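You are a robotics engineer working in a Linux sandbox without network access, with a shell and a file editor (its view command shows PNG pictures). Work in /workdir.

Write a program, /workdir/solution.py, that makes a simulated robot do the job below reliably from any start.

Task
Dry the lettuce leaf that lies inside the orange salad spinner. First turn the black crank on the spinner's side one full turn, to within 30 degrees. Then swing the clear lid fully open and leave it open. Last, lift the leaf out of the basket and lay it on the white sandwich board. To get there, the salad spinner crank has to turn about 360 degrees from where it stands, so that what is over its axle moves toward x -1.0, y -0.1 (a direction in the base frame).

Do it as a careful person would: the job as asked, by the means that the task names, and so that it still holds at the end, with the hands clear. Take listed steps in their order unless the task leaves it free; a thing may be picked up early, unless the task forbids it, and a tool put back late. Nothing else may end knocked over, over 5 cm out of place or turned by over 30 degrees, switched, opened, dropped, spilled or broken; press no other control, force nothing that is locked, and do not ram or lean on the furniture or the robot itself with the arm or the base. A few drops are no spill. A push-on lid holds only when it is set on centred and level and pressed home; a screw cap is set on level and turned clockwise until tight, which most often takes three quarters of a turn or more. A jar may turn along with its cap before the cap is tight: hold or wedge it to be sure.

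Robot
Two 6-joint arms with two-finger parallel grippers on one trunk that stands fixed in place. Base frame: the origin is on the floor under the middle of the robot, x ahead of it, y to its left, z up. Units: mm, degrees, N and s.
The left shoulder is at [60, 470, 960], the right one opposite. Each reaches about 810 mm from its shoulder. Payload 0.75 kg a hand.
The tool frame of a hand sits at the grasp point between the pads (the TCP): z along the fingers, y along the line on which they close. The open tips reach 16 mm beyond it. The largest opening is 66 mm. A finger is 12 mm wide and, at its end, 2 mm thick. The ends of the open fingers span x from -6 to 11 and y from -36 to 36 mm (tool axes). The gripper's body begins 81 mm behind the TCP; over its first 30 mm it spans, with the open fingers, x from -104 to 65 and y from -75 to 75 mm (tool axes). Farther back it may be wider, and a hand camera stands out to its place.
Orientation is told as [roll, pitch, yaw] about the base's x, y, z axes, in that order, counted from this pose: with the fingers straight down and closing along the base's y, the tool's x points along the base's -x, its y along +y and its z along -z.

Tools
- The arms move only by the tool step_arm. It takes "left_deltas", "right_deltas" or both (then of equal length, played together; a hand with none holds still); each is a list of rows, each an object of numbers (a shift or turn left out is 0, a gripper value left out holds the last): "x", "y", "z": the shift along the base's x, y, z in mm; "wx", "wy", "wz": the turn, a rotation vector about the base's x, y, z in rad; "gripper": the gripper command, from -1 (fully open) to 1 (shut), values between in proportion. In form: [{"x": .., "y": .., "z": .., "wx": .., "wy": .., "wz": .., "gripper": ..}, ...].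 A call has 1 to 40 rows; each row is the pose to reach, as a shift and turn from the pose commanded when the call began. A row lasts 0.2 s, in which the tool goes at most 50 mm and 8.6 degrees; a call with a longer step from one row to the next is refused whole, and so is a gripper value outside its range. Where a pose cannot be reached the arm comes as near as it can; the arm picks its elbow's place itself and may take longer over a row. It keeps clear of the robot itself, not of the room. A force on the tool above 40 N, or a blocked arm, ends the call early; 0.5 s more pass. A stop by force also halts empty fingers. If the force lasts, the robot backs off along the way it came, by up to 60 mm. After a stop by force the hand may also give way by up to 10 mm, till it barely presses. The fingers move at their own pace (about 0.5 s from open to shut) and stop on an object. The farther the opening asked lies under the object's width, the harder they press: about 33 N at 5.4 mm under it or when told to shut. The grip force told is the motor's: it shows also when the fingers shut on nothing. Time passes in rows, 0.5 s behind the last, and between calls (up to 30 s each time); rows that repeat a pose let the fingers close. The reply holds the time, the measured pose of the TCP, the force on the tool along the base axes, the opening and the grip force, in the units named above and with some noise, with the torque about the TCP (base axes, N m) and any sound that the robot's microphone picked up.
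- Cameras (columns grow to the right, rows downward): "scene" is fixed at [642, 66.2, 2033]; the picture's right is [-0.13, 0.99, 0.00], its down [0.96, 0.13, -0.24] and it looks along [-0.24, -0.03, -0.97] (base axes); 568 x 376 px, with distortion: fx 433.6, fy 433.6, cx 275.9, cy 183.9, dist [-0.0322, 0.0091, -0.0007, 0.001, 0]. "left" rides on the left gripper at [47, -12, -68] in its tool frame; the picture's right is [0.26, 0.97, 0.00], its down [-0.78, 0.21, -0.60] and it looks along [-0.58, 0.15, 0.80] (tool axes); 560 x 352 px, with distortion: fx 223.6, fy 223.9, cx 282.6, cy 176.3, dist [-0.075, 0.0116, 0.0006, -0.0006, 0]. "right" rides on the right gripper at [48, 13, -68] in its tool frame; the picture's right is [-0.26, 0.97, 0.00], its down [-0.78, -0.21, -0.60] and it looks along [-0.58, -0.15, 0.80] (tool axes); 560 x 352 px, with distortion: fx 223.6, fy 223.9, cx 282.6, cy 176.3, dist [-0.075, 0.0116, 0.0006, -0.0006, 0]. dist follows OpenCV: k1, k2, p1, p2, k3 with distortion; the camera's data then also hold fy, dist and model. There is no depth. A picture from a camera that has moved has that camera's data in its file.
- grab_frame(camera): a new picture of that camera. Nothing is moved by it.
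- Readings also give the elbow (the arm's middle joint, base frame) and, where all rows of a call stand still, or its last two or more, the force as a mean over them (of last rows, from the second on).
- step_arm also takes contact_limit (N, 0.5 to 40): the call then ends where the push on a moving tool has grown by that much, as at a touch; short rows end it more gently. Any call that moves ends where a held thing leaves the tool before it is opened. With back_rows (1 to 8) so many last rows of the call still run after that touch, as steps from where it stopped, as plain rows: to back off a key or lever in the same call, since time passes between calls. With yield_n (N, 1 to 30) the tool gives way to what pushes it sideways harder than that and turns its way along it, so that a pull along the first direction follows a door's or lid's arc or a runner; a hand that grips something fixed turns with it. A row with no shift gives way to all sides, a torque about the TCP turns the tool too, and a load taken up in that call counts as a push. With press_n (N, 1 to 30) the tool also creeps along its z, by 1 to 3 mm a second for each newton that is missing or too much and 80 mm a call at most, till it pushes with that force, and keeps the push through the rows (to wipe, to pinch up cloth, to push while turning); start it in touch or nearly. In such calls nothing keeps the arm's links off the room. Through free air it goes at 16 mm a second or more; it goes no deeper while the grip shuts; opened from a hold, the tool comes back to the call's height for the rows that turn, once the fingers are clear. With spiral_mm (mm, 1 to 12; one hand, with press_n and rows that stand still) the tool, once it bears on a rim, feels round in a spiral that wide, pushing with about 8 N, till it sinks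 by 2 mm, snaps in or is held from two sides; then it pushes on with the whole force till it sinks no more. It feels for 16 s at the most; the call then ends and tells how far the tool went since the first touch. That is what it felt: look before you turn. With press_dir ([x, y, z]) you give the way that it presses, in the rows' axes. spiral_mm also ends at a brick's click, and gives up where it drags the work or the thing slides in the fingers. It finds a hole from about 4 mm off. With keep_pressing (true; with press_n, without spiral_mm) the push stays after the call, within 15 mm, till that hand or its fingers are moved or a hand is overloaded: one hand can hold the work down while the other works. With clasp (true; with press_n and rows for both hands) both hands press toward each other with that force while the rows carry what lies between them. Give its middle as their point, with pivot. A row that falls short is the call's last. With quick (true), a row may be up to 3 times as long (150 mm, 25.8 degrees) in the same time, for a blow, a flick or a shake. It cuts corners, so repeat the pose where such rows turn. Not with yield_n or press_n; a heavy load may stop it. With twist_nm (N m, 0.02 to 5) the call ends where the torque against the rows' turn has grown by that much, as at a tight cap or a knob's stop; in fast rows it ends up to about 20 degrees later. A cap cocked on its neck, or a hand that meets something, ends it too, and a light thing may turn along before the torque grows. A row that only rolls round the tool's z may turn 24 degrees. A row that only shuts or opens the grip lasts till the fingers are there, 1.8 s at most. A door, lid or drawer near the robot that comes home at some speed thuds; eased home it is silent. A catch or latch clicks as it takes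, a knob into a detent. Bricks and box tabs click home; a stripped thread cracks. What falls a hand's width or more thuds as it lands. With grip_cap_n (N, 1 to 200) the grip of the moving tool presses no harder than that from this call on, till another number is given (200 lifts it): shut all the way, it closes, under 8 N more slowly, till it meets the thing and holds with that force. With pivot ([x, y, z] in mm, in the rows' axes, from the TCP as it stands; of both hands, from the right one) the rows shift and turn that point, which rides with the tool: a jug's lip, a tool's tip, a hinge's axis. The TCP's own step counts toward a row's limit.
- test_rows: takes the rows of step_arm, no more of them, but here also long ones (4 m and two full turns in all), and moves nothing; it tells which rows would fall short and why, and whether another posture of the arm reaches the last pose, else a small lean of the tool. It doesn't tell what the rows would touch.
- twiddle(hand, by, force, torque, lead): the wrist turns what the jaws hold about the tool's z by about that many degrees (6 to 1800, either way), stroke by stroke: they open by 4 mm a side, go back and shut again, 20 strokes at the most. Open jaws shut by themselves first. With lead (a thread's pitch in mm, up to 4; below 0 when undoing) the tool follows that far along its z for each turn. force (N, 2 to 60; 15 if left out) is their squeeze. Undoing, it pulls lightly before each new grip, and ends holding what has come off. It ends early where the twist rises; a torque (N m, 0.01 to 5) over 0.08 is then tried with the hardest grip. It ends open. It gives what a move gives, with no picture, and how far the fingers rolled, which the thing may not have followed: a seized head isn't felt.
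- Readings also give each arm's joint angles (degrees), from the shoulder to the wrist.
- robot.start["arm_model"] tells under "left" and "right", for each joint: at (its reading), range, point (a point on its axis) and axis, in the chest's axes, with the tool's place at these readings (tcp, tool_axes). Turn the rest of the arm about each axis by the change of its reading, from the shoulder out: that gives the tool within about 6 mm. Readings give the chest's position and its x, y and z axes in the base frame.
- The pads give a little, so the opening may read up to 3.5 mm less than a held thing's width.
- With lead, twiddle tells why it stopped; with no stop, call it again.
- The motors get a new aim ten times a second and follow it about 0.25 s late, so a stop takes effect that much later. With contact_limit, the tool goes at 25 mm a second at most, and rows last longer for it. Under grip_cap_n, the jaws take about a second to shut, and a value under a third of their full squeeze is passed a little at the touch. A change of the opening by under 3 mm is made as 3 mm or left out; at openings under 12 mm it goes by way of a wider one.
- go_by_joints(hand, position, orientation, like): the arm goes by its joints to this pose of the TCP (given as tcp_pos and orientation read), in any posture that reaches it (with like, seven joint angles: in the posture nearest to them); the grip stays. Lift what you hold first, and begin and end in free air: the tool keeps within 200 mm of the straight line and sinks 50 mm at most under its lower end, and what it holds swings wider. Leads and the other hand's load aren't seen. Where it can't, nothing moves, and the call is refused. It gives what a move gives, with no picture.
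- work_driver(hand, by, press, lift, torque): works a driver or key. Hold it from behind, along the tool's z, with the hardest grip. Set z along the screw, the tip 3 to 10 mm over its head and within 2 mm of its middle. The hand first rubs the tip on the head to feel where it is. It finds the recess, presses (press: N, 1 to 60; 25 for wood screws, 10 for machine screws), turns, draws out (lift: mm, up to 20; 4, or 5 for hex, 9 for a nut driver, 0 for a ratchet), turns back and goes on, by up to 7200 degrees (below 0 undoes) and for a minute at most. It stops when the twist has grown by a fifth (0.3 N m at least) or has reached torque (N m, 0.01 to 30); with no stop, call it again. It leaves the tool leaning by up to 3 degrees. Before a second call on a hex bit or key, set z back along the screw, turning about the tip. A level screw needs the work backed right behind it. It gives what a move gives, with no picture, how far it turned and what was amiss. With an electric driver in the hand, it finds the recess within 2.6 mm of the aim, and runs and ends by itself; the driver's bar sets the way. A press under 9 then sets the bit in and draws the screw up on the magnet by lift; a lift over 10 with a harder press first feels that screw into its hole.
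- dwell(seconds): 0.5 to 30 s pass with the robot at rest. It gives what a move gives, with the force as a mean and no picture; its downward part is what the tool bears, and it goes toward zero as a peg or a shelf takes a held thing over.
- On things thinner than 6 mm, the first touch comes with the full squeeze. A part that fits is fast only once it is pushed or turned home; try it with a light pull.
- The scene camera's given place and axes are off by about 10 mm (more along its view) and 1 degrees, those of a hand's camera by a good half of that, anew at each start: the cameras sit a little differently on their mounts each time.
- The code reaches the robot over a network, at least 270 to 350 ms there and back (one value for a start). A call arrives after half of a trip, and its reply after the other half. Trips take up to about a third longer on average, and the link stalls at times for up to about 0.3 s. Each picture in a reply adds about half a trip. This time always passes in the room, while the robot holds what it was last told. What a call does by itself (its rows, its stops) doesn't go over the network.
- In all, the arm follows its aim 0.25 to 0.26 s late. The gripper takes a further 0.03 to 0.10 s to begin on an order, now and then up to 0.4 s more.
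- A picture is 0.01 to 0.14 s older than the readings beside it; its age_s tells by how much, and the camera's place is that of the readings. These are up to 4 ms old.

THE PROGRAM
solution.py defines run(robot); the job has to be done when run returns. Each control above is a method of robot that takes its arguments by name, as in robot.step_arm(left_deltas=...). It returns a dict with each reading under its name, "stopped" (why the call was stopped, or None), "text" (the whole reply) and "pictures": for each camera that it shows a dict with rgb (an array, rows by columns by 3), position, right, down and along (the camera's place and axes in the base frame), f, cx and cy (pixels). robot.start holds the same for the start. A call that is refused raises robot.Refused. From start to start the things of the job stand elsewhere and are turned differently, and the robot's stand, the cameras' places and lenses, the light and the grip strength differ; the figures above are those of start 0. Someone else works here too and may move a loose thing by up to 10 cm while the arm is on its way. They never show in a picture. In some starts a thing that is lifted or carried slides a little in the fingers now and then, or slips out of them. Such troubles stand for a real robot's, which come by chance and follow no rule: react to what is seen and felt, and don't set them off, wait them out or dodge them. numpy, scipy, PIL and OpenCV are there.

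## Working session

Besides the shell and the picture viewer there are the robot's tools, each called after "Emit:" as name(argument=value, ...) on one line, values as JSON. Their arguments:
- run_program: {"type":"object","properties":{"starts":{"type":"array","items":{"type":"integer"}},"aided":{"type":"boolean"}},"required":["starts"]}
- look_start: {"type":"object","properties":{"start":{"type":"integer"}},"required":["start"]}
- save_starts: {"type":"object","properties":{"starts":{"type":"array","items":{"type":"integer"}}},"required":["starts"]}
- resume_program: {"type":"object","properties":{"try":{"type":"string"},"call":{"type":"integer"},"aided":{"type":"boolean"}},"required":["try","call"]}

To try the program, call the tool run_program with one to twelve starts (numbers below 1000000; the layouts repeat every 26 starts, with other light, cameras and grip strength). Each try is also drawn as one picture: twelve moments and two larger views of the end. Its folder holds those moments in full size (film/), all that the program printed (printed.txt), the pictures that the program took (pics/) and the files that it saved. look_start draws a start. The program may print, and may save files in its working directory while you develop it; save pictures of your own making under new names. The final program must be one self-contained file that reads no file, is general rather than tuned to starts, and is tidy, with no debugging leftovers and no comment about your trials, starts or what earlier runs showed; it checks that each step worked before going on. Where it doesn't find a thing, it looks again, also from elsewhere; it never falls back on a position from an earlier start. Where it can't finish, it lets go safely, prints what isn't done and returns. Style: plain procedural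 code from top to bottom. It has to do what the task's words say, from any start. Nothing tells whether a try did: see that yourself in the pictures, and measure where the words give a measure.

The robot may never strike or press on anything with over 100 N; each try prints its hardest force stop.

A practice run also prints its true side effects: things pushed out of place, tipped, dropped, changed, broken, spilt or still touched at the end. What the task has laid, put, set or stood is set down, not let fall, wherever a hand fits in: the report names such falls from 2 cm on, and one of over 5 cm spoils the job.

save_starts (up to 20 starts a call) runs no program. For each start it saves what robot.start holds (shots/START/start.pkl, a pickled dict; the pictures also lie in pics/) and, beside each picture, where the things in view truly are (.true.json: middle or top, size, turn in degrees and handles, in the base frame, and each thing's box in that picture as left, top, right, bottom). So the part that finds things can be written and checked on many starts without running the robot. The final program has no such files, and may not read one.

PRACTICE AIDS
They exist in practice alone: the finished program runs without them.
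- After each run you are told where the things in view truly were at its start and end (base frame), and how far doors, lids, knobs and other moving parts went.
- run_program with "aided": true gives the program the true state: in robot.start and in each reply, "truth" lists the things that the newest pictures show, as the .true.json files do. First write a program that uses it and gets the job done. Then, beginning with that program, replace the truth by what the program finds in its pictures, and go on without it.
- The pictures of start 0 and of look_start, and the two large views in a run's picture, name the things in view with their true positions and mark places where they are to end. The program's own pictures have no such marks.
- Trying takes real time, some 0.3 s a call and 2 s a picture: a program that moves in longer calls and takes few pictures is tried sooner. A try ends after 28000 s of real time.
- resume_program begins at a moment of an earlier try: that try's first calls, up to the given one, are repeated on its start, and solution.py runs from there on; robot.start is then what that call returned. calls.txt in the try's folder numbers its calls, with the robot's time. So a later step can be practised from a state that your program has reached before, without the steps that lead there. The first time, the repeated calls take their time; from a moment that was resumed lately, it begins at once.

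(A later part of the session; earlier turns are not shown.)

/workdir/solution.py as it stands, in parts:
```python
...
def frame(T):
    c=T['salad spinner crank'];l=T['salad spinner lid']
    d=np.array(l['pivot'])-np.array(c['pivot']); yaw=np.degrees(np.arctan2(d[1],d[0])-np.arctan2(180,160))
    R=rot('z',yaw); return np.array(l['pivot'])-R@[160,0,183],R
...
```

View /workdir/m.png

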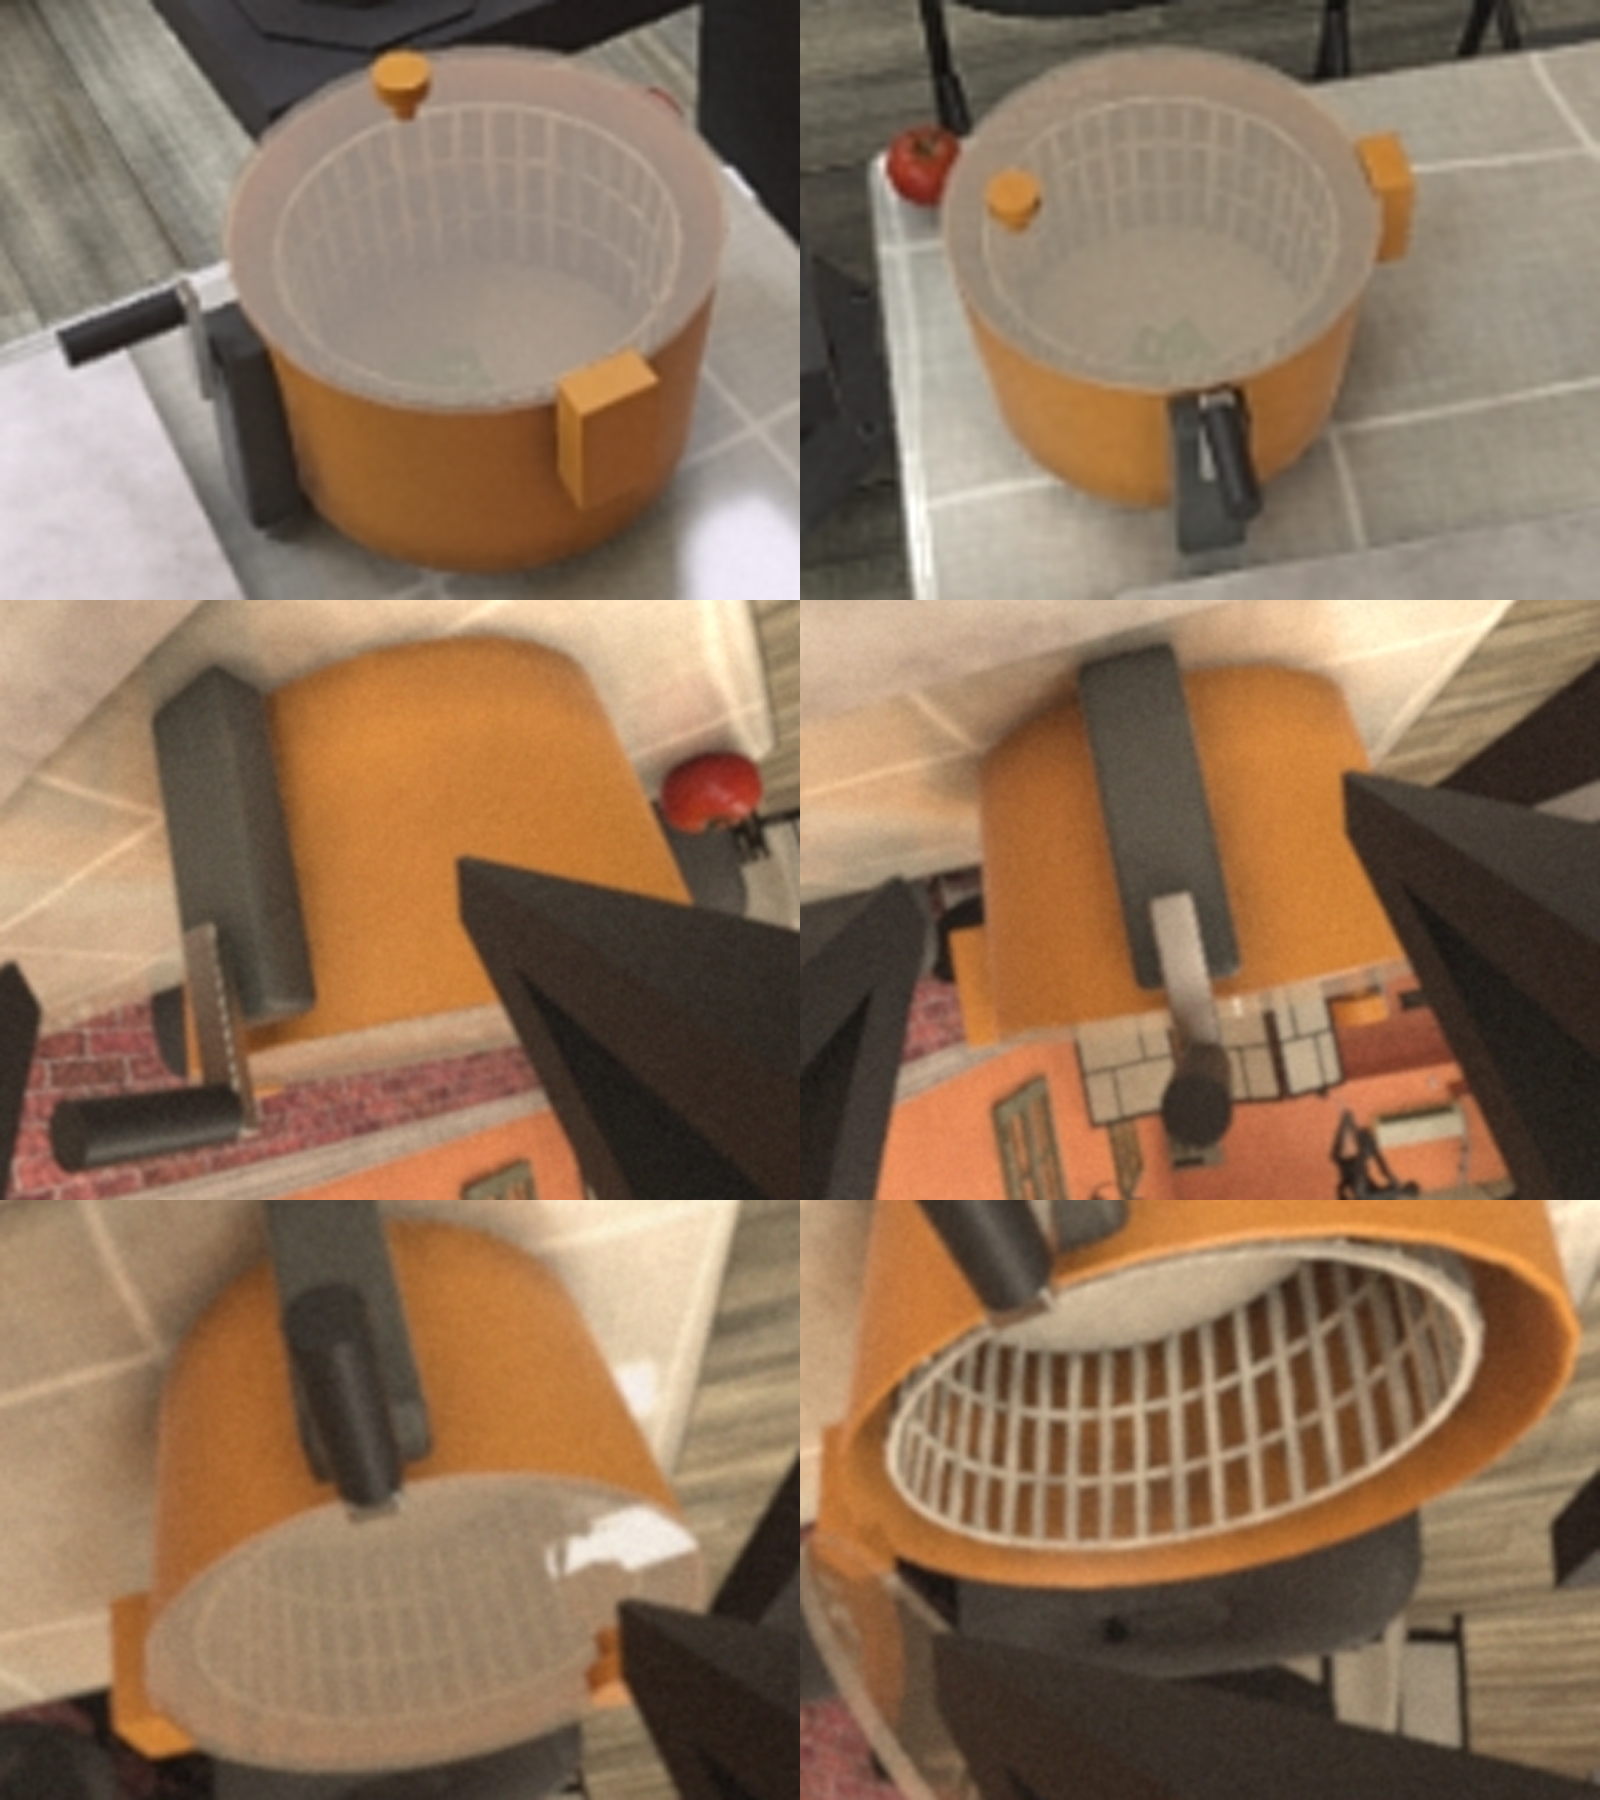

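```bash
mkdir -p /workdir/src; cd /workdir; cat > src/a_head.py <<'E'
"""Crank the salad spinner once, swing its lid open and lay the lettuce leaf on the board.

Lengths are mm and angles degrees. The spinner's own frame has its origin under the middle of
the bowl, x toward the lid's hinge, y away from the crank and z up. Outlines of the spinner,
the leaf, the board and the fingers are fitted to the pictures, and a Kalman filter keeps
their places together with the errors of the cameras and of the arms' readings.
"""
import cv2
import numpy as np
from scipy.spatial import ConvexHull
from scipy.spatial.transform import Rotation

HANDS = ("left", "right")
SHOULDER = {"left": np.array([60.0, 470, 960]), "right": np.array([60.0, -470, 960])}
UPPER_ARM, FOREARM, HAND_LENGTH = np.array([60.0, 0, 300]), 300.0, 199.8
JOINT_LOW = np.array([-120.0, -70, 36, -166, 14, -168])
JOINT_HIGH = np.array([120.0, 67, 164, 166, 121, 168])
DOWN = np.diag([-1.0, 1, -1])
OPEN = 66.0

BOWL_RADIUS, BOWL_TOP, LID_TOP = 150.0, 175.0, 183.0
BASKET_RADIUS, BASKET_FLOOR = 120.0, 23.0
HINGE = np.array([160.0, 0, 183])
KNOB_X = -100.0
AXLE = np.array([0.0, -180, 133])
CRANK_RADIUS = 65.0
BOARD_TOP = 11.0

# What the filter estimates, and how far each number may be off before any picture.
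SPREAD = {
    "spinner": [300, 300, 20, 90],
    "crank": [30],
    "lid": [1],
    "scene": [8, 8, 14, 0.8, 0.8, 0.8],
    **{hand + " joints": [1, 1, 1, 2, 2, 2] for hand in HANDS},
    **{hand + " play": [2, 2, 2, 1, 1, 1] for hand in HANDS},
    **{hand + " mount": [4, 4, 4, 0.5, 0.5, 0.5] for hand in HANDS},
}
ENDS = np.cumsum([len(spread) for spread in SPREAD.values()])
AT = {name: slice(end - len(SPREAD[name]), end) for name, end in zip(SPREAD, ENDS)}


# ---------------------------------------------------------------- geometry and kinematics

def turn(axis, degrees):
    """Rotation matrices about the x, y or z axis."""
    angle = np.radians(np.asarray(degrees, float))
    k = "xyz".index(axis)
    i, j = (k + 1) % 3, (k + 2) % 3
    R = np.zeros(angle.shape + (3, 3))
    R[..., k, k] = 1
    R[..., i, i] = R[..., j, j] = np.cos(angle)
    R[..., j, i] = np.sin(angle)
    R[..., i, j] = -np.sin(angle)
    return R


def from_vector(degrees):
    return Rotation.from_rotvec(degrees, degrees=True).as_matrix()


def to_vector(R):
    return Rotation.from_matrix(R).as_rotvec(degrees=True)


def flip(R):
    return np.swapaxes(R, -1, -2)


def apply(R, v):
    return (R @ np.asarray(v, float)[..., None])[..., 0]


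def length(v):
    return np.linalg.norm(v, axis=-1)


def unit(v):
    return v / np.maximum(length(v), 1e-9)[..., None]


def arm_chain(hand, q):
    """Elbow, wrist, TCP and tool axes at the joint angles q."""
    upper = turn("z", q[..., 0]) @ turn("y", q[..., 1])
    fore = upper @ turn("y", q[..., 2])
    R = fore @ turn("z", q[..., 3]) @ turn("y", q[..., 4]) @ turn("z", q[..., 5])
    elbow = SHOULDER[hand] + upper @ UPPER_ARM
    wrist = elbow + FOREARM * fore[..., 2]
    return elbow, wrist, wrist + HAND_LENGTH * R[..., 2], R


def arm_joints(hand, p, R):
    """Joint angles for a tool pose; beyond reach the elbow's angle runs out of its range."""
    wrist = p - HAND_LENGTH * R[..., 2] - SHOULDER[hand]
    out = np.hypot(wrist[..., 0], wrist[..., 1])
    span, upper = np.maximum(length(wrist), 1), length(UPPER_ARM)
    crook = np.arctan2(UPPER_ARM[0], UPPER_ARM[2])
    rise = np.arccos(np.clip((upper**2 + span**2 - FOREARM**2) / (2 * upper * span), -1, 1))
    bend = np.arccos(np.clip((span**2 - upper**2 - FOREARM**2) / (2 * upper * FOREARM), -1, 1))
    q1 = np.degrees(np.arctan2(wrist[..., 1], wrist[..., 0]))
    q2 = np.degrees(np.arctan2(out, wrist[..., 2]) - rise - crook)
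    q3 = np.degrees(bend + crook) - np.maximum(span - upper - FOREARM, 0)
    M = flip(turn("z", q1) @ turn("y", q2 + q3)) @ R
    q4 = np.degrees(np.arctan2(M[..., 1, 2], M[..., 0, 2]))
    q5 = np.degrees(np.arccos(np.clip(M[..., 2, 2], -1, 1)))
    q6 = np.degrees(np.arctan2(M[..., 2, 1], -M[..., 2, 0]))
    return np.stack([q1, q2, q3, q4, q5, q6], -1)


def joint_room(q):
    return np.minimum(q - JOINT_LOW, JOINT_HIGH - q).min(-1)


def tool_pose(x, hand, q):
    """Where the tool truly is, by the estimate x, when its joints read q."""
    p, R = arm_chain(hand, q + x[AT[hand + " joints"]])[2:]
    play = x[AT[hand + " play"]]
    return p + play[:3], R @ from_vector(play[3:])


def joints_for(job, hand, p, R):
    """The joint readings at which the tool truly stands at a pose in the spinner's frame."""
    x = job["x"]
    origin, axes = spinner_pose(x)
    play = x[AT[hand + " play"]]
    q = arm_joints(hand, origin + apply(axes, p) - play[:3], axes @ R @ from_vector(-play[3:]))
    return q - x[AT[hand + " joints"]]


def pose_at(job, hand, q):
    """The tool's pose in the spinner's frame when its joints read q."""
    origin, axes = spinner_pose(job["x"])
    p, R = tool_pose(job["x"], hand, q)
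    return (p - origin) @ axes, axes.T @ R


def spinner_pose(x):
    place = x[AT["spinner"]]
    return place[:3], turn("z", place[3])


def between(start, end, step=20.0, swing=4.0):
    """Poses along the straight way from one pose to another, without the first."""
    (p0, R0), (p1, R1) = start, end
    w = to_vector(R1 @ R0.T)
    count = int(np.ceil(max(length(p1 - p0) / step, length(w) / swing, 1)))
    share = np.arange(1, count + 1)[:, None] / count
    return p0 + share * (p1 - p0), from_vector(share * w) @ R0


E
cat > src/b_clear.py <<'E'
# ---------------------------------------------------------------- clearance

# A finger's cross-sections: tool z, its span in x, and its span outward from the pad.
FINGER_SECTIONS = [(16, -1, 7, 0, 1), (8, -4, 9, 0, 4), (0, -7, 11, 0, 8), (-10, -11, 13, 1, 12),
                   (-22, -16, 17, 2, 17), (-35, -21, 22, 3, 22), (-50, -26, 29, 5, 26),
                   (-66, -24, 24, 4, 28)]
# Balls (x, y, z, radius) that cover the rail, both cameras, the motor and the wrist.
HAND_BALLS = np.array(
    [(x, y, -88, 12) for x in (-11, 11) for y in (-65, -44, -22, 0, 22, 44, 65)]
    + [(50, y, -80, 15) for y in (-13, 13)] + [(28, 0, -86, 13)]
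    + [(x, y, z, 16) for x, z in ((-102, -108), (-80, -118)) for y in (-10, 10)]
    + [(-50, 0, -124, 20), (-14, 0, -115, 32), (0, 0, -150, 30), (0, 0, -175, 32)], float)


def hand_balls(opening):
    fingers = [(x, side * (opening / 2 + y), z, 0) for z, x0, x1, y0, y1 in FINGER_SECTIONS
               for x in (x0, x1) for y in (y0, y1) for side in (-1, 1)]
    return np.vstack([fingers, HAND_BALLS])


def box_gap(*outside):
    """Signed distance to a box, from how far a point is outside it along each axis."""
    outside = np.array(outside)
    return np.sqrt((np.maximum(outside, 0) ** 2).sum(0)) + np.minimum(outside.max(0), 0)


def beyond(value, low, high):
    return np.maximum(low - value, value - high)


def gaps(P, crank, lid):
    """Distances from points in the spinner's frame to the table and to the spinner's parts."""
    x, y, z = np.moveaxis(P, -1, 0)
    cx, cy, cz = np.moveaxis((P - AXLE) @ turn("y", -crank), -1, 0)
    lx, ly, lz = np.moveaxis((P - HINGE) @ turn("y", lid) + HINGE, -1, 0)
    out = np.hypot(x, y)
    return {
        "table": z - BOARD_TOP,
        "things on the table": box_gap(z - 55, -100 - y, BOWL_RADIUS - out),
        "bowl": box_gap(beyond(out, BASKET_RADIUS, BOWL_RADIUS), z - BOWL_TOP),
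        "floor": box_gap(out - BOWL_RADIUS, z - BASKET_FLOOR),
        "hinge": box_gap(beyond(x, 145, 175), abs(y) - 25, z - 188),
        "gearbox": box_gap(abs(x) - 22, beyond(y, -175, -145), z - 155),
        "arm": box_gap(abs(cx) - 8, beyond(cy, -10, 0), beyond(cz, -10, 76)),
        "handle": box_gap(np.hypot(cx, cz - CRANK_RADIUS) - 11, beyond(cy, -80, -10)),
        "lid": box_gap(np.hypot(lx, ly) - BOWL_RADIUS, beyond(lz, BOWL_TOP, LID_TOP)),
        "knob": box_gap(np.hypot(lx - KNOB_X, ly) - 18, beyond(lz, LID_TOP, 218)),
    }


def clearance(job, hand, q, opening=OPEN, ignore=(), crank=None, lid=None):
    """The least distance of the arm and hand from everything else, for each row of q.

    Only the fingers may come near the parts named in ignore.
    """
    x = job["x"]
    crank = x[AT["crank"]][0] if crank is None else crank
    lid = x[AT["lid"]][0] if lid is None else lid
    elbow, wrist = arm_chain(hand, q + x[AT[hand + " joints"]])[:2]
    p, R = tool_pose(x, hand, q)
    balls = hand_balls(opening)
    share = np.linspace(0, 1, 8)[:, None]
    P = np.concatenate([p[..., None, :] + balls[:, :3] @ flip(R),
                        wrist[..., None, :] + share * (elbow - wrist)[..., None, :]], -2)
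    radius = np.r_[balls[:, 3], np.full(len(share), 38.0)]
    origin, axes = spinner_pose(x)
    from_shoulder = P - SHOULDER[hand]
    own_base = box_gap(length(from_shoulder[..., :2]) - 75, from_shoulder[..., 2] - 60)
    own_deck = box_gap(P[..., 0] - 175, abs(P[..., 1]) - 590, P[..., 2] - 845)
    least = np.minimum(own_base, own_deck)
    for name, gap in gaps((P - origin) @ axes, crank, lid).items():
        least = np.minimum(least, np.where(radius > 0, gap, np.inf) if name in ignore else gap)
    return (least - radius).min(-1)


E
cat > src/c_move.py <<'E'
# ---------------------------------------------------------------- moving

def read_joints(job, hand):
    reply = job["reply"]
    R = Rotation.from_euler("xyz", reply[hand + "_orientation"], degrees=True).as_matrix()
    return arm_joints(hand, np.array(reply[hand + "_tcp_pos"], float), R @ DOWN)


def read_pose(job, hand):
    return pose_at(job, hand, read_joints(job, hand))


def dead_band(q):
    """How far each joint sags from its command, and how far friction lets it trail."""
    upper, fore = np.sin(np.radians([q[1] + 11.3, q[1] + q[2]]))
    tool = arm_chain("left", np.r_[0, q[1:]])[3][0, 2]
    shoulder_load = 0.6 * upper + 0.3 * fore + 0.1 * tool
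    elbow_load = 0.75 * fore + 0.25 * tool
    return (np.array([0, 2 * shoulder_load, 0.7 * elbow_load, 0, 0, 0]),
            np.array([0.15, 0.5 + abs(shoulder_load), 0.45, 0.15, 0.3, 0.15]))


def send(job, hand, commands, opening=None, **options):
    """Command joint angles row by row, as tool poses. False if the arm stopped on the way."""
    poses, last = [], job["command"][hand]
    for q in commands:
        pose = arm_chain(hand, q)[2:]
        poses += zip(*between(last, pose, 48, 8.3))
        last = pose
    for first in range(0, len(poses), 40):
        p0, R0 = job["command"][hand]
        rows = []
        for p, R in poses[first:first + 40]:
            numbers = np.r_[p - p0, np.radians(to_vector(R @ R0.T))].tolist()
            rows.append(dict(zip(("x", "y", "z", "wx", "wy", "wz"), numbers)))
            if opening is not None:
                rows[-1]["gripper"] = 1 - 2 * opening / OPEN
        reply = job["reply"] = job["robot"].step_arm(**{hand + "_deltas": rows}, **options)
        if reply["stopped"] or "out of reach" in reply["text"]:
            job["command"][hand] = arm_chain(hand, read_joints(job, hand))[2:]
            return False
        job["command"][hand] = (p, R)
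    return True


def follow(job, hand, path, opening=None, **options):
    """Lead the joints along a path, commanding each ahead by its sag and friction."""
    at = read_joints(job, hand)
    sag, friction = dead_band(at)
    lead = np.clip((arm_joints(hand, *job["command"][hand]) - at + sag) / friction, -1, 1)
    commands = []
    for q in path:
        lead = np.clip(lead + (q - at) / 0.06, -1, 1)
        sag, friction = dead_band(q)
        commands.append(q - sag + lead * friction)
        at = q
    return send(job, hand, commands, opening, **options)


def joint_path(corners):
    pace = np.array([3.5, 3.5, 4.5, 7, 7, 8])
    legs = [np.linspace(a, b, int((abs(b - a) / pace).max()) + 2)[1:]
            for a, b in zip(corners, corners[1:])]
    return np.vstack(legs)


def plan_way(job, hand, goal, wanted=30.0):
    """A short joint path to goal that keeps clear of everything, or None."""
    start = read_joints(job, hand)
    opening = job["reply"][hand + "_opening"]
    ends = np.array([start, goal])
    end_gaps, end_places = clearance(job, hand, ends, opening), arm_chain(hand, ends)[2]
    random = np.random.default_rng(0)
    scatter = np.array([12, 18, 22, 25, 25, 25])
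    routes = [ends]
    for k in range(400):
        share = np.sort(random.uniform(0, 1, (1 + k % 2, 1)), 0)
        stops = start + share * (goal - start) + scatter * random.normal(size=(len(share), 6))
        routes.append(np.vstack([start, np.clip(stops, JOINT_LOW + 8, JOINT_HIGH - 4), goal]))
    routes.sort(key=lambda route: length(np.diff(route, axis=0) / scatter).sum())
    for route in routes:
        path = joint_path(route)
        away = length(arm_chain(hand, path)[2][:, None] - end_places)
        needed = np.minimum(wanted, (end_gaps - 2 + 0.25 * away).min(1))
        if (clearance(job, hand, path, opening) >= needed).all():
            return path
    return None


E
cat > dev/log.py <<'E'
import pickle, types
np.set_printoptions(precision=1, suppress=True, linewidth=200)
LOG = []
def logged(robot):
    last = dict(robot.start); LOG.append(('start', dict(last), None))
    def wrap(name):
        def f(**kw):
            r = getattr(robot, name)(**kw)
            if name == 'grab_frame': e = dict(last, **r)
            else: last.clear(); last.update(r); e = dict(r)
            LOG.append((name, e, kw))
            x = [l for l in r['text'].split('\n') if not l.startswith(('left_', 'right_', 'chest', 'taken', 'left joints', 'right joints', 'clock'))]
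            if x: print('  [call %d]' % (len(LOG) - 1), ' | '.join(x)[:200])
            return r
        return f
    return types.SimpleNamespace(start=robot.start, Refused=robot.Refused, **{n: wrap(n) for n in ('step_arm', 'grab_frame', 'dwell', 'test_rows', 'go_by_joints')})
def save(): pickle.dump(LOG, open('log.pkl', 'wb'))
def things(r): return {x['name']: x for x in r.get('truth') or []}
def true_spinner(T):
    c = T['salad spinner crank']; l = T['salad spinner lid']
    d = np.array(l['pivot']) - np.array(c['pivot']); yaw = np.degrees(np.arctan2(d[1], d[0]) - np.arctan2(180, 160))
    R = turn('z', yaw)
    return np.r_[(np.array(l['pivot']) - R @ HINGE + np.array(c['pivot']) - R @ AXLE) / 2, yaw]
def aided_job(robot):
    robot = logged(robot)
    job = {'robot': robot, 'reply': robot.start, 'x': np.zeros(ENDS[-1]), 'command': {}}
    for h in HANDS:
        q = read_joints(job, h); job['command'][h] = arm_chain(h, q - .8 * dead_band(q)[0])[2:]
    job['x'][AT['spinner']] = true_spinner(things(robot.start))
    return job
E
cat > dev/collect.py <<'E'
def run(robot):
    job=aided_job(robot);robot=job['robot']
    rng=np.random.default_rng(int(abs(job['x'][1])*10))
    for h in HANDS:
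        home=read_joints(job,h)
        pic=robot.start['pictures'][h];p0,R0=arm_chain(h,home)[2:]
        c=R0.T@(pic['position']-p0);A=R0.T@np.array([pic['right'],pic['down'],pic['along']]).T
        N=30000
        R=Rotation.random(N,random_state=rng).as_matrix()
        tg=np.array([[0,-200,140],[-90,0,190],[0,0,120],[0,-220,190.]])[rng.integers(0,4,N)]
        d=R@(A@unit(np.array([0,-.25,1])))
        p=tg-d*rng.uniform(120,330,(N,1))-R@c
        q=joints_for(job,h,p,R);ok=(joint_room(q)>5)&(q[:,2]>55)&(abs(q[:,3])<130)&(R[:,2,2]<0.1)&(p[:,0]<150)&(p[:,2]>110)
        q=q[ok][:1500]
        if len(q): q=q[clearance(job,h,q)>35][:12]
        left=list(q);n=0
        while left:
            at=read_joints(job,h);g=left.pop(int(np.argmin([abs(a-at).max() for a in left])))
            path=plan_way(job,h,g)
            if path is None: print('no way');continue
            follow(job,h,path,[66,66,40,66,20,66][n%6]);n+=1
            robot.grab_frame(camera=h)
        path=plan_way(job,h,home)
        if path is not None: follow(job,h,path,66)
        print(h,n)
    save()
E
cat src/a_head.py src/b_clear.py src/c_move.py dev/log.py dev/collect.py > solution.py
```

```text
(no output)
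```

Emit:
run_program(starts=[0,2,6,10,15,17], aided=true)

```text
start 0: the program ran to its end; ended at 124 s after 52 calls; force stops 0; side effects: none; picture: runs/013_start0/film.png
truly, at the start (base frame, mm): salad spinner crank middle [491.0, -107.0, 934.0], turned to -0.0 degrees (shut 0.0, open 360.0); salad spinner lid middle [466.0, 101.0, 926.0], turned to -0.0 degrees (shut 0.0, open 100.0); lettuce leaf middle [475.0, 46.0, 776.0], turned 6.0 degrees; board top [523.0, -229.0, 757.0], turned 7.0 degrees; tomato middle [289.0, 294.0, 771.0], turned 6.0 degrees
truly, at the end (base frame, mm): salad spinner crank middle [491.0, -107.0, 934.0], turned to -0.0 degrees (shut 0.0, open 360.0); salad spinner lid middle [466.0, 101.0, 926.0], turned to -0.0 degrees (shut 0.0, open 100.0); lettuce leaf middle [475.0, 46.0, 776.0], turned 6.0 degrees; board top [523.0, -229.0, 757.0], turned 7.0 degrees; tomato middle [289.0, 294.0, 771.0], turned 6.0 degrees
truly, parts that move: salad spinner crank turns from 0 (shut) to 360 (open) degrees: -0 at the start, -0 to -0 on the way, -0 at the end; salad spinner lid turns from 0 (shut) to 100 (open) degrees: -0 at the start, -0 to -0 on the way, -0 at the end; salad spinner basket turns from 0 (shut) to 360 (open) degrees: -0 at the start, -0 to -0 on the way, -0 at the end
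left 12
right 12

start 2: the program ran to its end; ended at 115 s after 51 calls; force stops 0; side effects: none; picture: runs/013_start2/film.png
truly, at the start (base frame, mm): salad spinner crank middle [473.0, -59.0, 932.0], turned to -0.0 degrees (shut 0.0, open 360.0); salad spinner lid middle [480.0, 150.0, 924.0], turned to -0.0 degrees (shut 0.0, open 100.0); lettuce leaf middle [481.0, 95.0, 774.0], turned -3.0 degrees; board top [469.0, -171.0, 755.0], turned 177.0 degrees; tomato middle [333.0, 367.0, 769.0], turned -3.0 degrees
truly, at the end (base frame, mm): salad spinner crank middle [473.0, -59.0, 932.0], turned to -0.0 degrees (shut 0.0, open 360.0); salad spinner lid middle [480.0, 150.0, 924.0], turned to -0.0 degrees (shut 0.0, open 100.0); lettuce leaf middle [481.0, 95.0, 774.0], turned -3.0 degrees; board top [469.0, -171.0, 755.0], turned 177.0 degrees; tomato middle [333.0, 367.0, 769.0], turned -3.0 degrees
truly, parts that move: salad spinner crank turns from 0 (shut) to 360 (open) degrees: -0 at the start, -0 to -0 on the way, -0 at the end; salad spinner lid turns from 0 (shut) to 100 (open) degrees: -0 at the start, -0 to -0 on the way, -0 at the end; salad spinner basket turns from 0 (shut) to 360 (open) degrees: -0 at the start, -0 to -0 on the way, -0 at the end
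left 12
right 12

start 6: the program ran to its end; ended at 72 s after 28 calls; force stops 0; side effects: none; picture: runs/013_start6/film.png
truly, at the start (base frame, mm): salad spinner crank middle [429.0, -785.0, 947.0], turned to -0.0 degrees (shut 0.0, open 360.0); salad spinner lid middle [436.0, -576.0, 939.0], turned to -0.0 degrees (shut 0.0, open 100.0); lettuce leaf middle [436.0, -631.0, 789.0], turned -3.0 degrees; board top [429.0, -903.0, 770.0], turned -4.0 degrees; salad spinner basket middle [439.0, -576.0, 815.0], turned to -0.0 degrees (shut 0.0, open 360.0); salad spinner middle [451.0, -589.0, 853.0], turned -93.0 degrees; tomato middle [289.0, -359.0, 784.0], turned -3.0 degrees
truly, at the end (base frame, mm): salad spinner crank middle [429.0, -785.0, 947.0], turned to -0.0 degrees (shut 0.0, open 360.0); salad spinner lid middle [436.0, -576.0, 939.0], turned to -0.0 degrees (shut 0.0, open 100.0); lettuce leaf middle [436.0, -631.0, 789.0], turned -3.0 degrees; board top [429.0, -903.0, 770.0], turned -4.0 degrees; salad spinner basket middle [439.0, -576.0, 815.0], turned to -0.0 degrees (shut 0.0, open 360.0); salad spinner middle [451.0, -589.0, 853.0], turned -93.0 degrees; tomato middle [289.0, -359.0, 784.0], turned -3.0 degrees
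truly, parts that move: salad spinner crank turns from 0 (shut) to 360 (open) degrees: -0 at the start, -0 to -0 on the way, -0 at the end; salad spinner lid turns from 0 (shut) to 100 (open) degrees: -0 at the start, -0 to -0 on the way, -0 at the end; salad spinner basket turns from 0 (shut) to 360 (open) degrees: -0 at the start, -0 to -0 on the way, -0 at the end
left 0
right 12

start 10: the program ran to its end; ended at 130 s after 52 calls; force stops 0; side effects: none; picture: runs/013_start10/film.png
truly, at the start (base frame, mm): salad spinner crank middle [473.0, -354.0, 939.0], turned to -0.0 degrees (shut 0.0, open 360.0); salad spinner lid middle [473.0, -145.0, 931.0], turned to -0.0 degrees (shut 0.0, open 100.0); lettuce leaf middle [475.0, -200.0, 781.0], turned -1.0 degrees; board top [451.0, -470.0, 762.0], turned -1.0 degrees; sandwich board middle [451.0, -470.0, 756.0], turned -1.0 degrees
truly, at the end (base frame, mm): salad spinner crank middle [473.0, -354.0, 939.0], turned to -0.0 degrees (shut 0.0, open 360.0); salad spinner lid middle [473.0, -145.0, 931.0], turned to -0.0 degrees (shut 0.0, open 100.0); lettuce leaf middle [475.0, -200.0, 781.0], turned -1.0 degrees; board top [451.0, -470.0, 762.0], turned -1.0 degrees; sandwich board middle [451.0, -470.0, 756.0], turned -1.0 degrees
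truly, parts that move: salad spinner crank turns from 0 (shut) to 360 (open) degrees: -0 at the start, -0 to -0 on the way, -0 at the end; salad spinner lid turns from 0 (shut) to 100 (open) degrees: -0 at the start, -0 to -0 on the way, -0 at the end; salad spinner basket turns from 0 (shut) to 360 (open) degrees: -0 at the start, -0 to -0 on the way, -0 at the end
left 12
right 12

start 15: the program ran to its end; ended at 122 s after 50 calls; force stops 0; side effects: none; picture: runs/013_start15/film.png
truly, at the start (base frame, mm): salad spinner crank middle [487.0, 23.0, 937.0], turned to -0.0 degrees (shut 0.0, open 360.0); salad spinner lid middle [485.0, 232.0, 929.0], turned to -0.0 degrees (shut 0.0, open 100.0); lettuce leaf middle [488.0, 177.0, 779.0], turned 0.0 degrees; board top [467.0, -93.0, 760.0], turned 0.0 degrees; tomato middle [329.0, 443.0, 774.0], turned 0.0 degrees
truly, at the end (base frame, mm): salad spinner crank middle [487.0, 23.0, 937.0], turned to -0.0 degrees (shut 0.0, open 360.0); salad spinner lid middle [485.0, 232.0, 929.0], turned to -0.0 degrees (shut 0.0, open 100.0); lettuce leaf middle [488.0, 177.0, 779.0], turned 0.0 degrees; board top [467.0, -93.0, 760.0], turned 0.0 degrees; tomato middle [329.0, 443.0, 774.0], turned 0.0 degrees
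truly, parts that move: salad spinner crank turns from 0 (shut) to 360 (open) degrees: -0 at the start, -0 to -0 on the way, -0 at the end; salad spinner lid turns from 0 (shut) to 100 (open) degrees: -0 at the start, -0 to -0 on the way, -0 at the end; salad spinner basket turns from 0 (shut) to 360 (open) degrees: -0 at the start, -0 to -0 on the way, -0 at the end
left 12
right 12

start 17: the program ran to its end; ended at 108 s after 50 calls; force stops 0; side effects: none; picture: runs/013_start17/film.png
truly, at the start (base frame, mm): salad spinner crank middle [472.0, -14.0, 930.0], turned to -0.0 degrees (shut 0.0, open 360.0); salad spinner lid middle [494.0, 193.0, 922.0], turned to -0.0 degrees (shut 0.0, open 100.0); lettuce leaf middle [491.0, 139.0, 772.0], turned -7.0 degrees; board top [439.0, -127.0, 753.0], turned -7.0 degrees; tomato middle [363.0, 421.0, 767.0], turned -7.0 degrees
truly, at the end (base frame, mm): salad spinner crank middle [472.0, -14.0, 930.0], turned to -0.0 degrees (shut 0.0, open 360.0); salad spinner lid middle [494.0, 193.0, 922.0], turned to -0.0 degrees (shut 0.0, open 100.0); lettuce leaf middle [491.0, 139.0, 772.0], turned -7.0 degrees; board top [439.0, -127.0, 753.0], turned -7.0 degrees; tomato middle [363.0, 421.0, 767.0], turned -7.0 degrees
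truly, parts that move: salad spinner crank turns from 0 (shut) to 360 (open) degrees: -0 at the start, -0 to -0 on the way, -0 at the end; salad spinner lid turns from 0 (shut) to 100 (open) degrees: -0 at the start, -0 to -0 on the way, -0 at the end; salad spinner basket turns from 0 (shut) to 360 (open) degrees: -0 at the start, -0 to -0 on the way, -0 at the end
left 12
right 12
```

```bash
cd /workdir && ls && ls src dev runs && cat src/a_head.py
```

```text
cam.py
carve.py
dev
fr.py
fr2.py
hull.npy
m.png
m0.png
m1.png
m2.png
mont.py
pics
runs
shots
solution.py
src
start0
tab.py
txt.py
dev:
base.py
collect.py
e1.py
e2.py
e3.py
e4.py
e5.py
e6.py
log.py

runs:
006_start0
007_start0
008_start0
009_start0
009_start1
009_start2
009_start3
010_start6
011_start0
012_start16
013_start0
013_start10
013_start15
013_start17
013_start2
013_start6

src:
a_head.py
b_clear.py
c_move.py
"""Crank the salad spinner once, swing its lid open and lay the lettuce leaf on the board.

Lengths are mm and angles degrees. The spinner's own frame has its origin under the middle of
the bowl, x toward the lid's hinge, y away from the crank and z up. Outlines of the spinner,
the leaf, the board and the fingers are fitted to the pictures, and a Kalman filter keeps
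their places together with the errors of the cameras and of the arms' readings.
"""
import cv2
import numpy as np
from scipy.spatial import ConvexHull
from scipy.spatial.transform import Rotation

HANDS = ("left", "right")
SHOULDER = {"left": np.array([60.0, 470, 960]), "right": np.array([60.0, -470, 960])}
UPPER_ARM, FOREARM, HAND_LENGTH = np.array([60.0, 0, 300]), 300.0, 199.8
JOINT_LOW = np.array([-120.0, -70, 36, -166, 14, -168])
JOINT_HIGH = np.array([120.0, 67, 164, 166, 121, 168])
DOWN = np.diag([-1.0, 1, -1])
OPEN = 66.0

BOWL_RADIUS, BOWL_TOP, LID_TOP = 150.0, 175.0, 183.0
BASKET_RADIUS, BASKET_FLOOR = 120.0, 23.0
HINGE = np.array([160.0, 0, 183])
KNOB_X = -100.0
AXLE = np.array([0.0, -180, 133])
CRANK_RADIUS = 65.0
BOARD_TOP = 11.0

# What the filter estimates, and how far each number may be off before any picture.
SPREAD = {
    "spinner": [300, 300, 20, 90],
    "crank": [30],
    "lid": [1],
    "scene": [8, 8, 14, 0.8, 0.8, 0.8],
    **{hand + " joints": [1, 1, 1, 2, 2, 2] for hand in HANDS},
    **{hand + " play": [2, 2, 2, 1, 1, 1] for hand in HANDS},
    **{hand + " mount": [4, 4, 4, 0.5, 0.5, 0.5] for hand in HANDS},
}
ENDS = np.cumsum([len(spread) for spread in SPREAD.values()])
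AT = {name: slice(end - len(SPREAD[name]), end) for name, end in zip(SPREAD, ENDS)}


# ---------------------------------------------------------------- geometry and kinematics

def turn(axis, degrees):
    """Rotation matrices about the x, y or z axis."""
    angle = np.radians(np.asarray(degrees, float))
    k = "xyz".index(axis)
    i, j = (k + 1) % 3, (k + 2) % 3
    R = np.zeros(angle.shape + (3, 3))
    R[..., k, k] = 1
    R[..., i, i] = R[..., j, j] = np.cos(angle)
    R[..., j, i] = np.sin(angle)
    R[..., i, j] = -np.sin(angle)
    return R


def from_vector(degrees):
    return Rotation.from_rotvec(degrees, degrees=True).as_matrix()


def to_vector(R):
    return Rotation.from_matrix(R).as_rotvec(degrees=True)


def flip(R):
    return np.swapaxes(R, -1, -2)


def apply(R, v):
    return (R @ np.asarray(v, float)[..., None])[..., 0]


def length(v):
    return np.linalg.norm(v, axis=-1)


def unit(v):
    return v / np.maximum(length(v), 1e-9)[..., None]


def arm_chain(hand, q):
    """Elbow, wrist, TCP and tool axes at the joint angles q."""
    upper = turn("z", q[..., 0]) @ turn("y", q[..., 1])
    fore = upper @ turn("y", q[..., 2])
    R = fore @ turn("z", q[..., 3]) @ turn("y", q[..., 4]) @ turn("z", q[..., 5])
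    elbow = SHOULDER[hand] + upper @ UPPER_ARM
    wrist = elbow + FOREARM * fore[..., 2]
    return elbow, wrist, wrist + HAND_LENGTH * R[..., 2], R


def arm_joints(hand, p, R):
    """Joint angles for a tool pose; beyond reach the elbow's angle runs out of its range."""
    wrist = p - HAND_LENGTH * R[..., 2] - SHOULDER[hand]
    out = np.hypot(wrist[..., 0], wrist[..., 1])
    span, upper = np.maximum(length(wrist), 1), length(UPPER_ARM)
    crook = np.arctan2(UPPER_ARM[0], UPPER_ARM[2])
    rise = np.arccos(np.clip((upper**2 + span**2 - FOREARM**2) / (2 * upper * span), -1, 1))
    bend = np.arccos(np.clip((span**2 - upper**2 - FOREARM**2) / (2 * upper * FOREARM), -1, 1))
    q1 = np.degrees(np.arctan2(wrist[..., 1], wrist[..., 0]))
    q2 = np.degrees(np.arctan2(out, wrist[..., 2]) - rise - crook)
    q3 = np.degrees(bend + crook) - np.maximum(span - upper - FOREARM, 0)
    M = flip(turn("z", q1) @ turn("y", q2 + q3)) @ R
    q4 = np.degrees(np.arctan2(M[..., 1, 2], M[..., 0, 2]))
    q5 = np.degrees(np.arccos(np.clip(M[..., 2, 2], -1, 1)))
    q6 = np.degrees(np.arctan2(M[..., 2, 1], -M[..., 2, 0]))
    return np.stack([q1, q2, q3, q4, q5, q6], -1)


def joint_room(q):
    return np.minimum(q - JOINT_LOW, JOINT_HIGH - q).min(-1)


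def tool_pose(x, hand, q):
    """Where the tool truly is, by the estimate x, when its joints read q."""
    p, R = arm_chain(hand, q + x[AT[hand + " joints"]])[2:]
    play = x[AT[hand + " play"]]
    return p + play[:3], R @ from_vector(play[3:])


def joints_for(job, hand, p, R):
    """The joint readings at which the tool truly stands at a pose in the spinner's frame."""
    x = job["x"]
    origin, axes = spinner_pose(x)
    play = x[AT[hand + " play"]]
    q = arm_joints(hand, origin + apply(axes, p) - play[:3], axes @ R @ from_vector(-play[3:]))
    return q - x[AT[hand + " joints"]]


def pose_at(job, hand, q):
    """The tool's pose in the spinner's frame when its joints read q."""
    origin, axes = spinner_pose(job["x"])
    p, R = tool_pose(job["x"], hand, q)
    return (p - origin) @ axes, axes.T @ R


def spinner_pose(x):
    place = x[AT["spinner"]]
    return place[:3], turn("z", place[3])


def between(start, end, step=20.0, swing=4.0):
    """Poses along the straight way from one pose to another, without the first."""
    (p0, R0), (p1, R1) = start, end
    w = to_vector(R1 @ R0.T)
    count = int(np.ceil(max(length(p1 - p0) / step, length(w) / swing, 1)))
    share = np.arange(1, count + 1)[:, None] / count
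    return p0 + share * (p1 - p0), from_vector(share * w) @ R0
```

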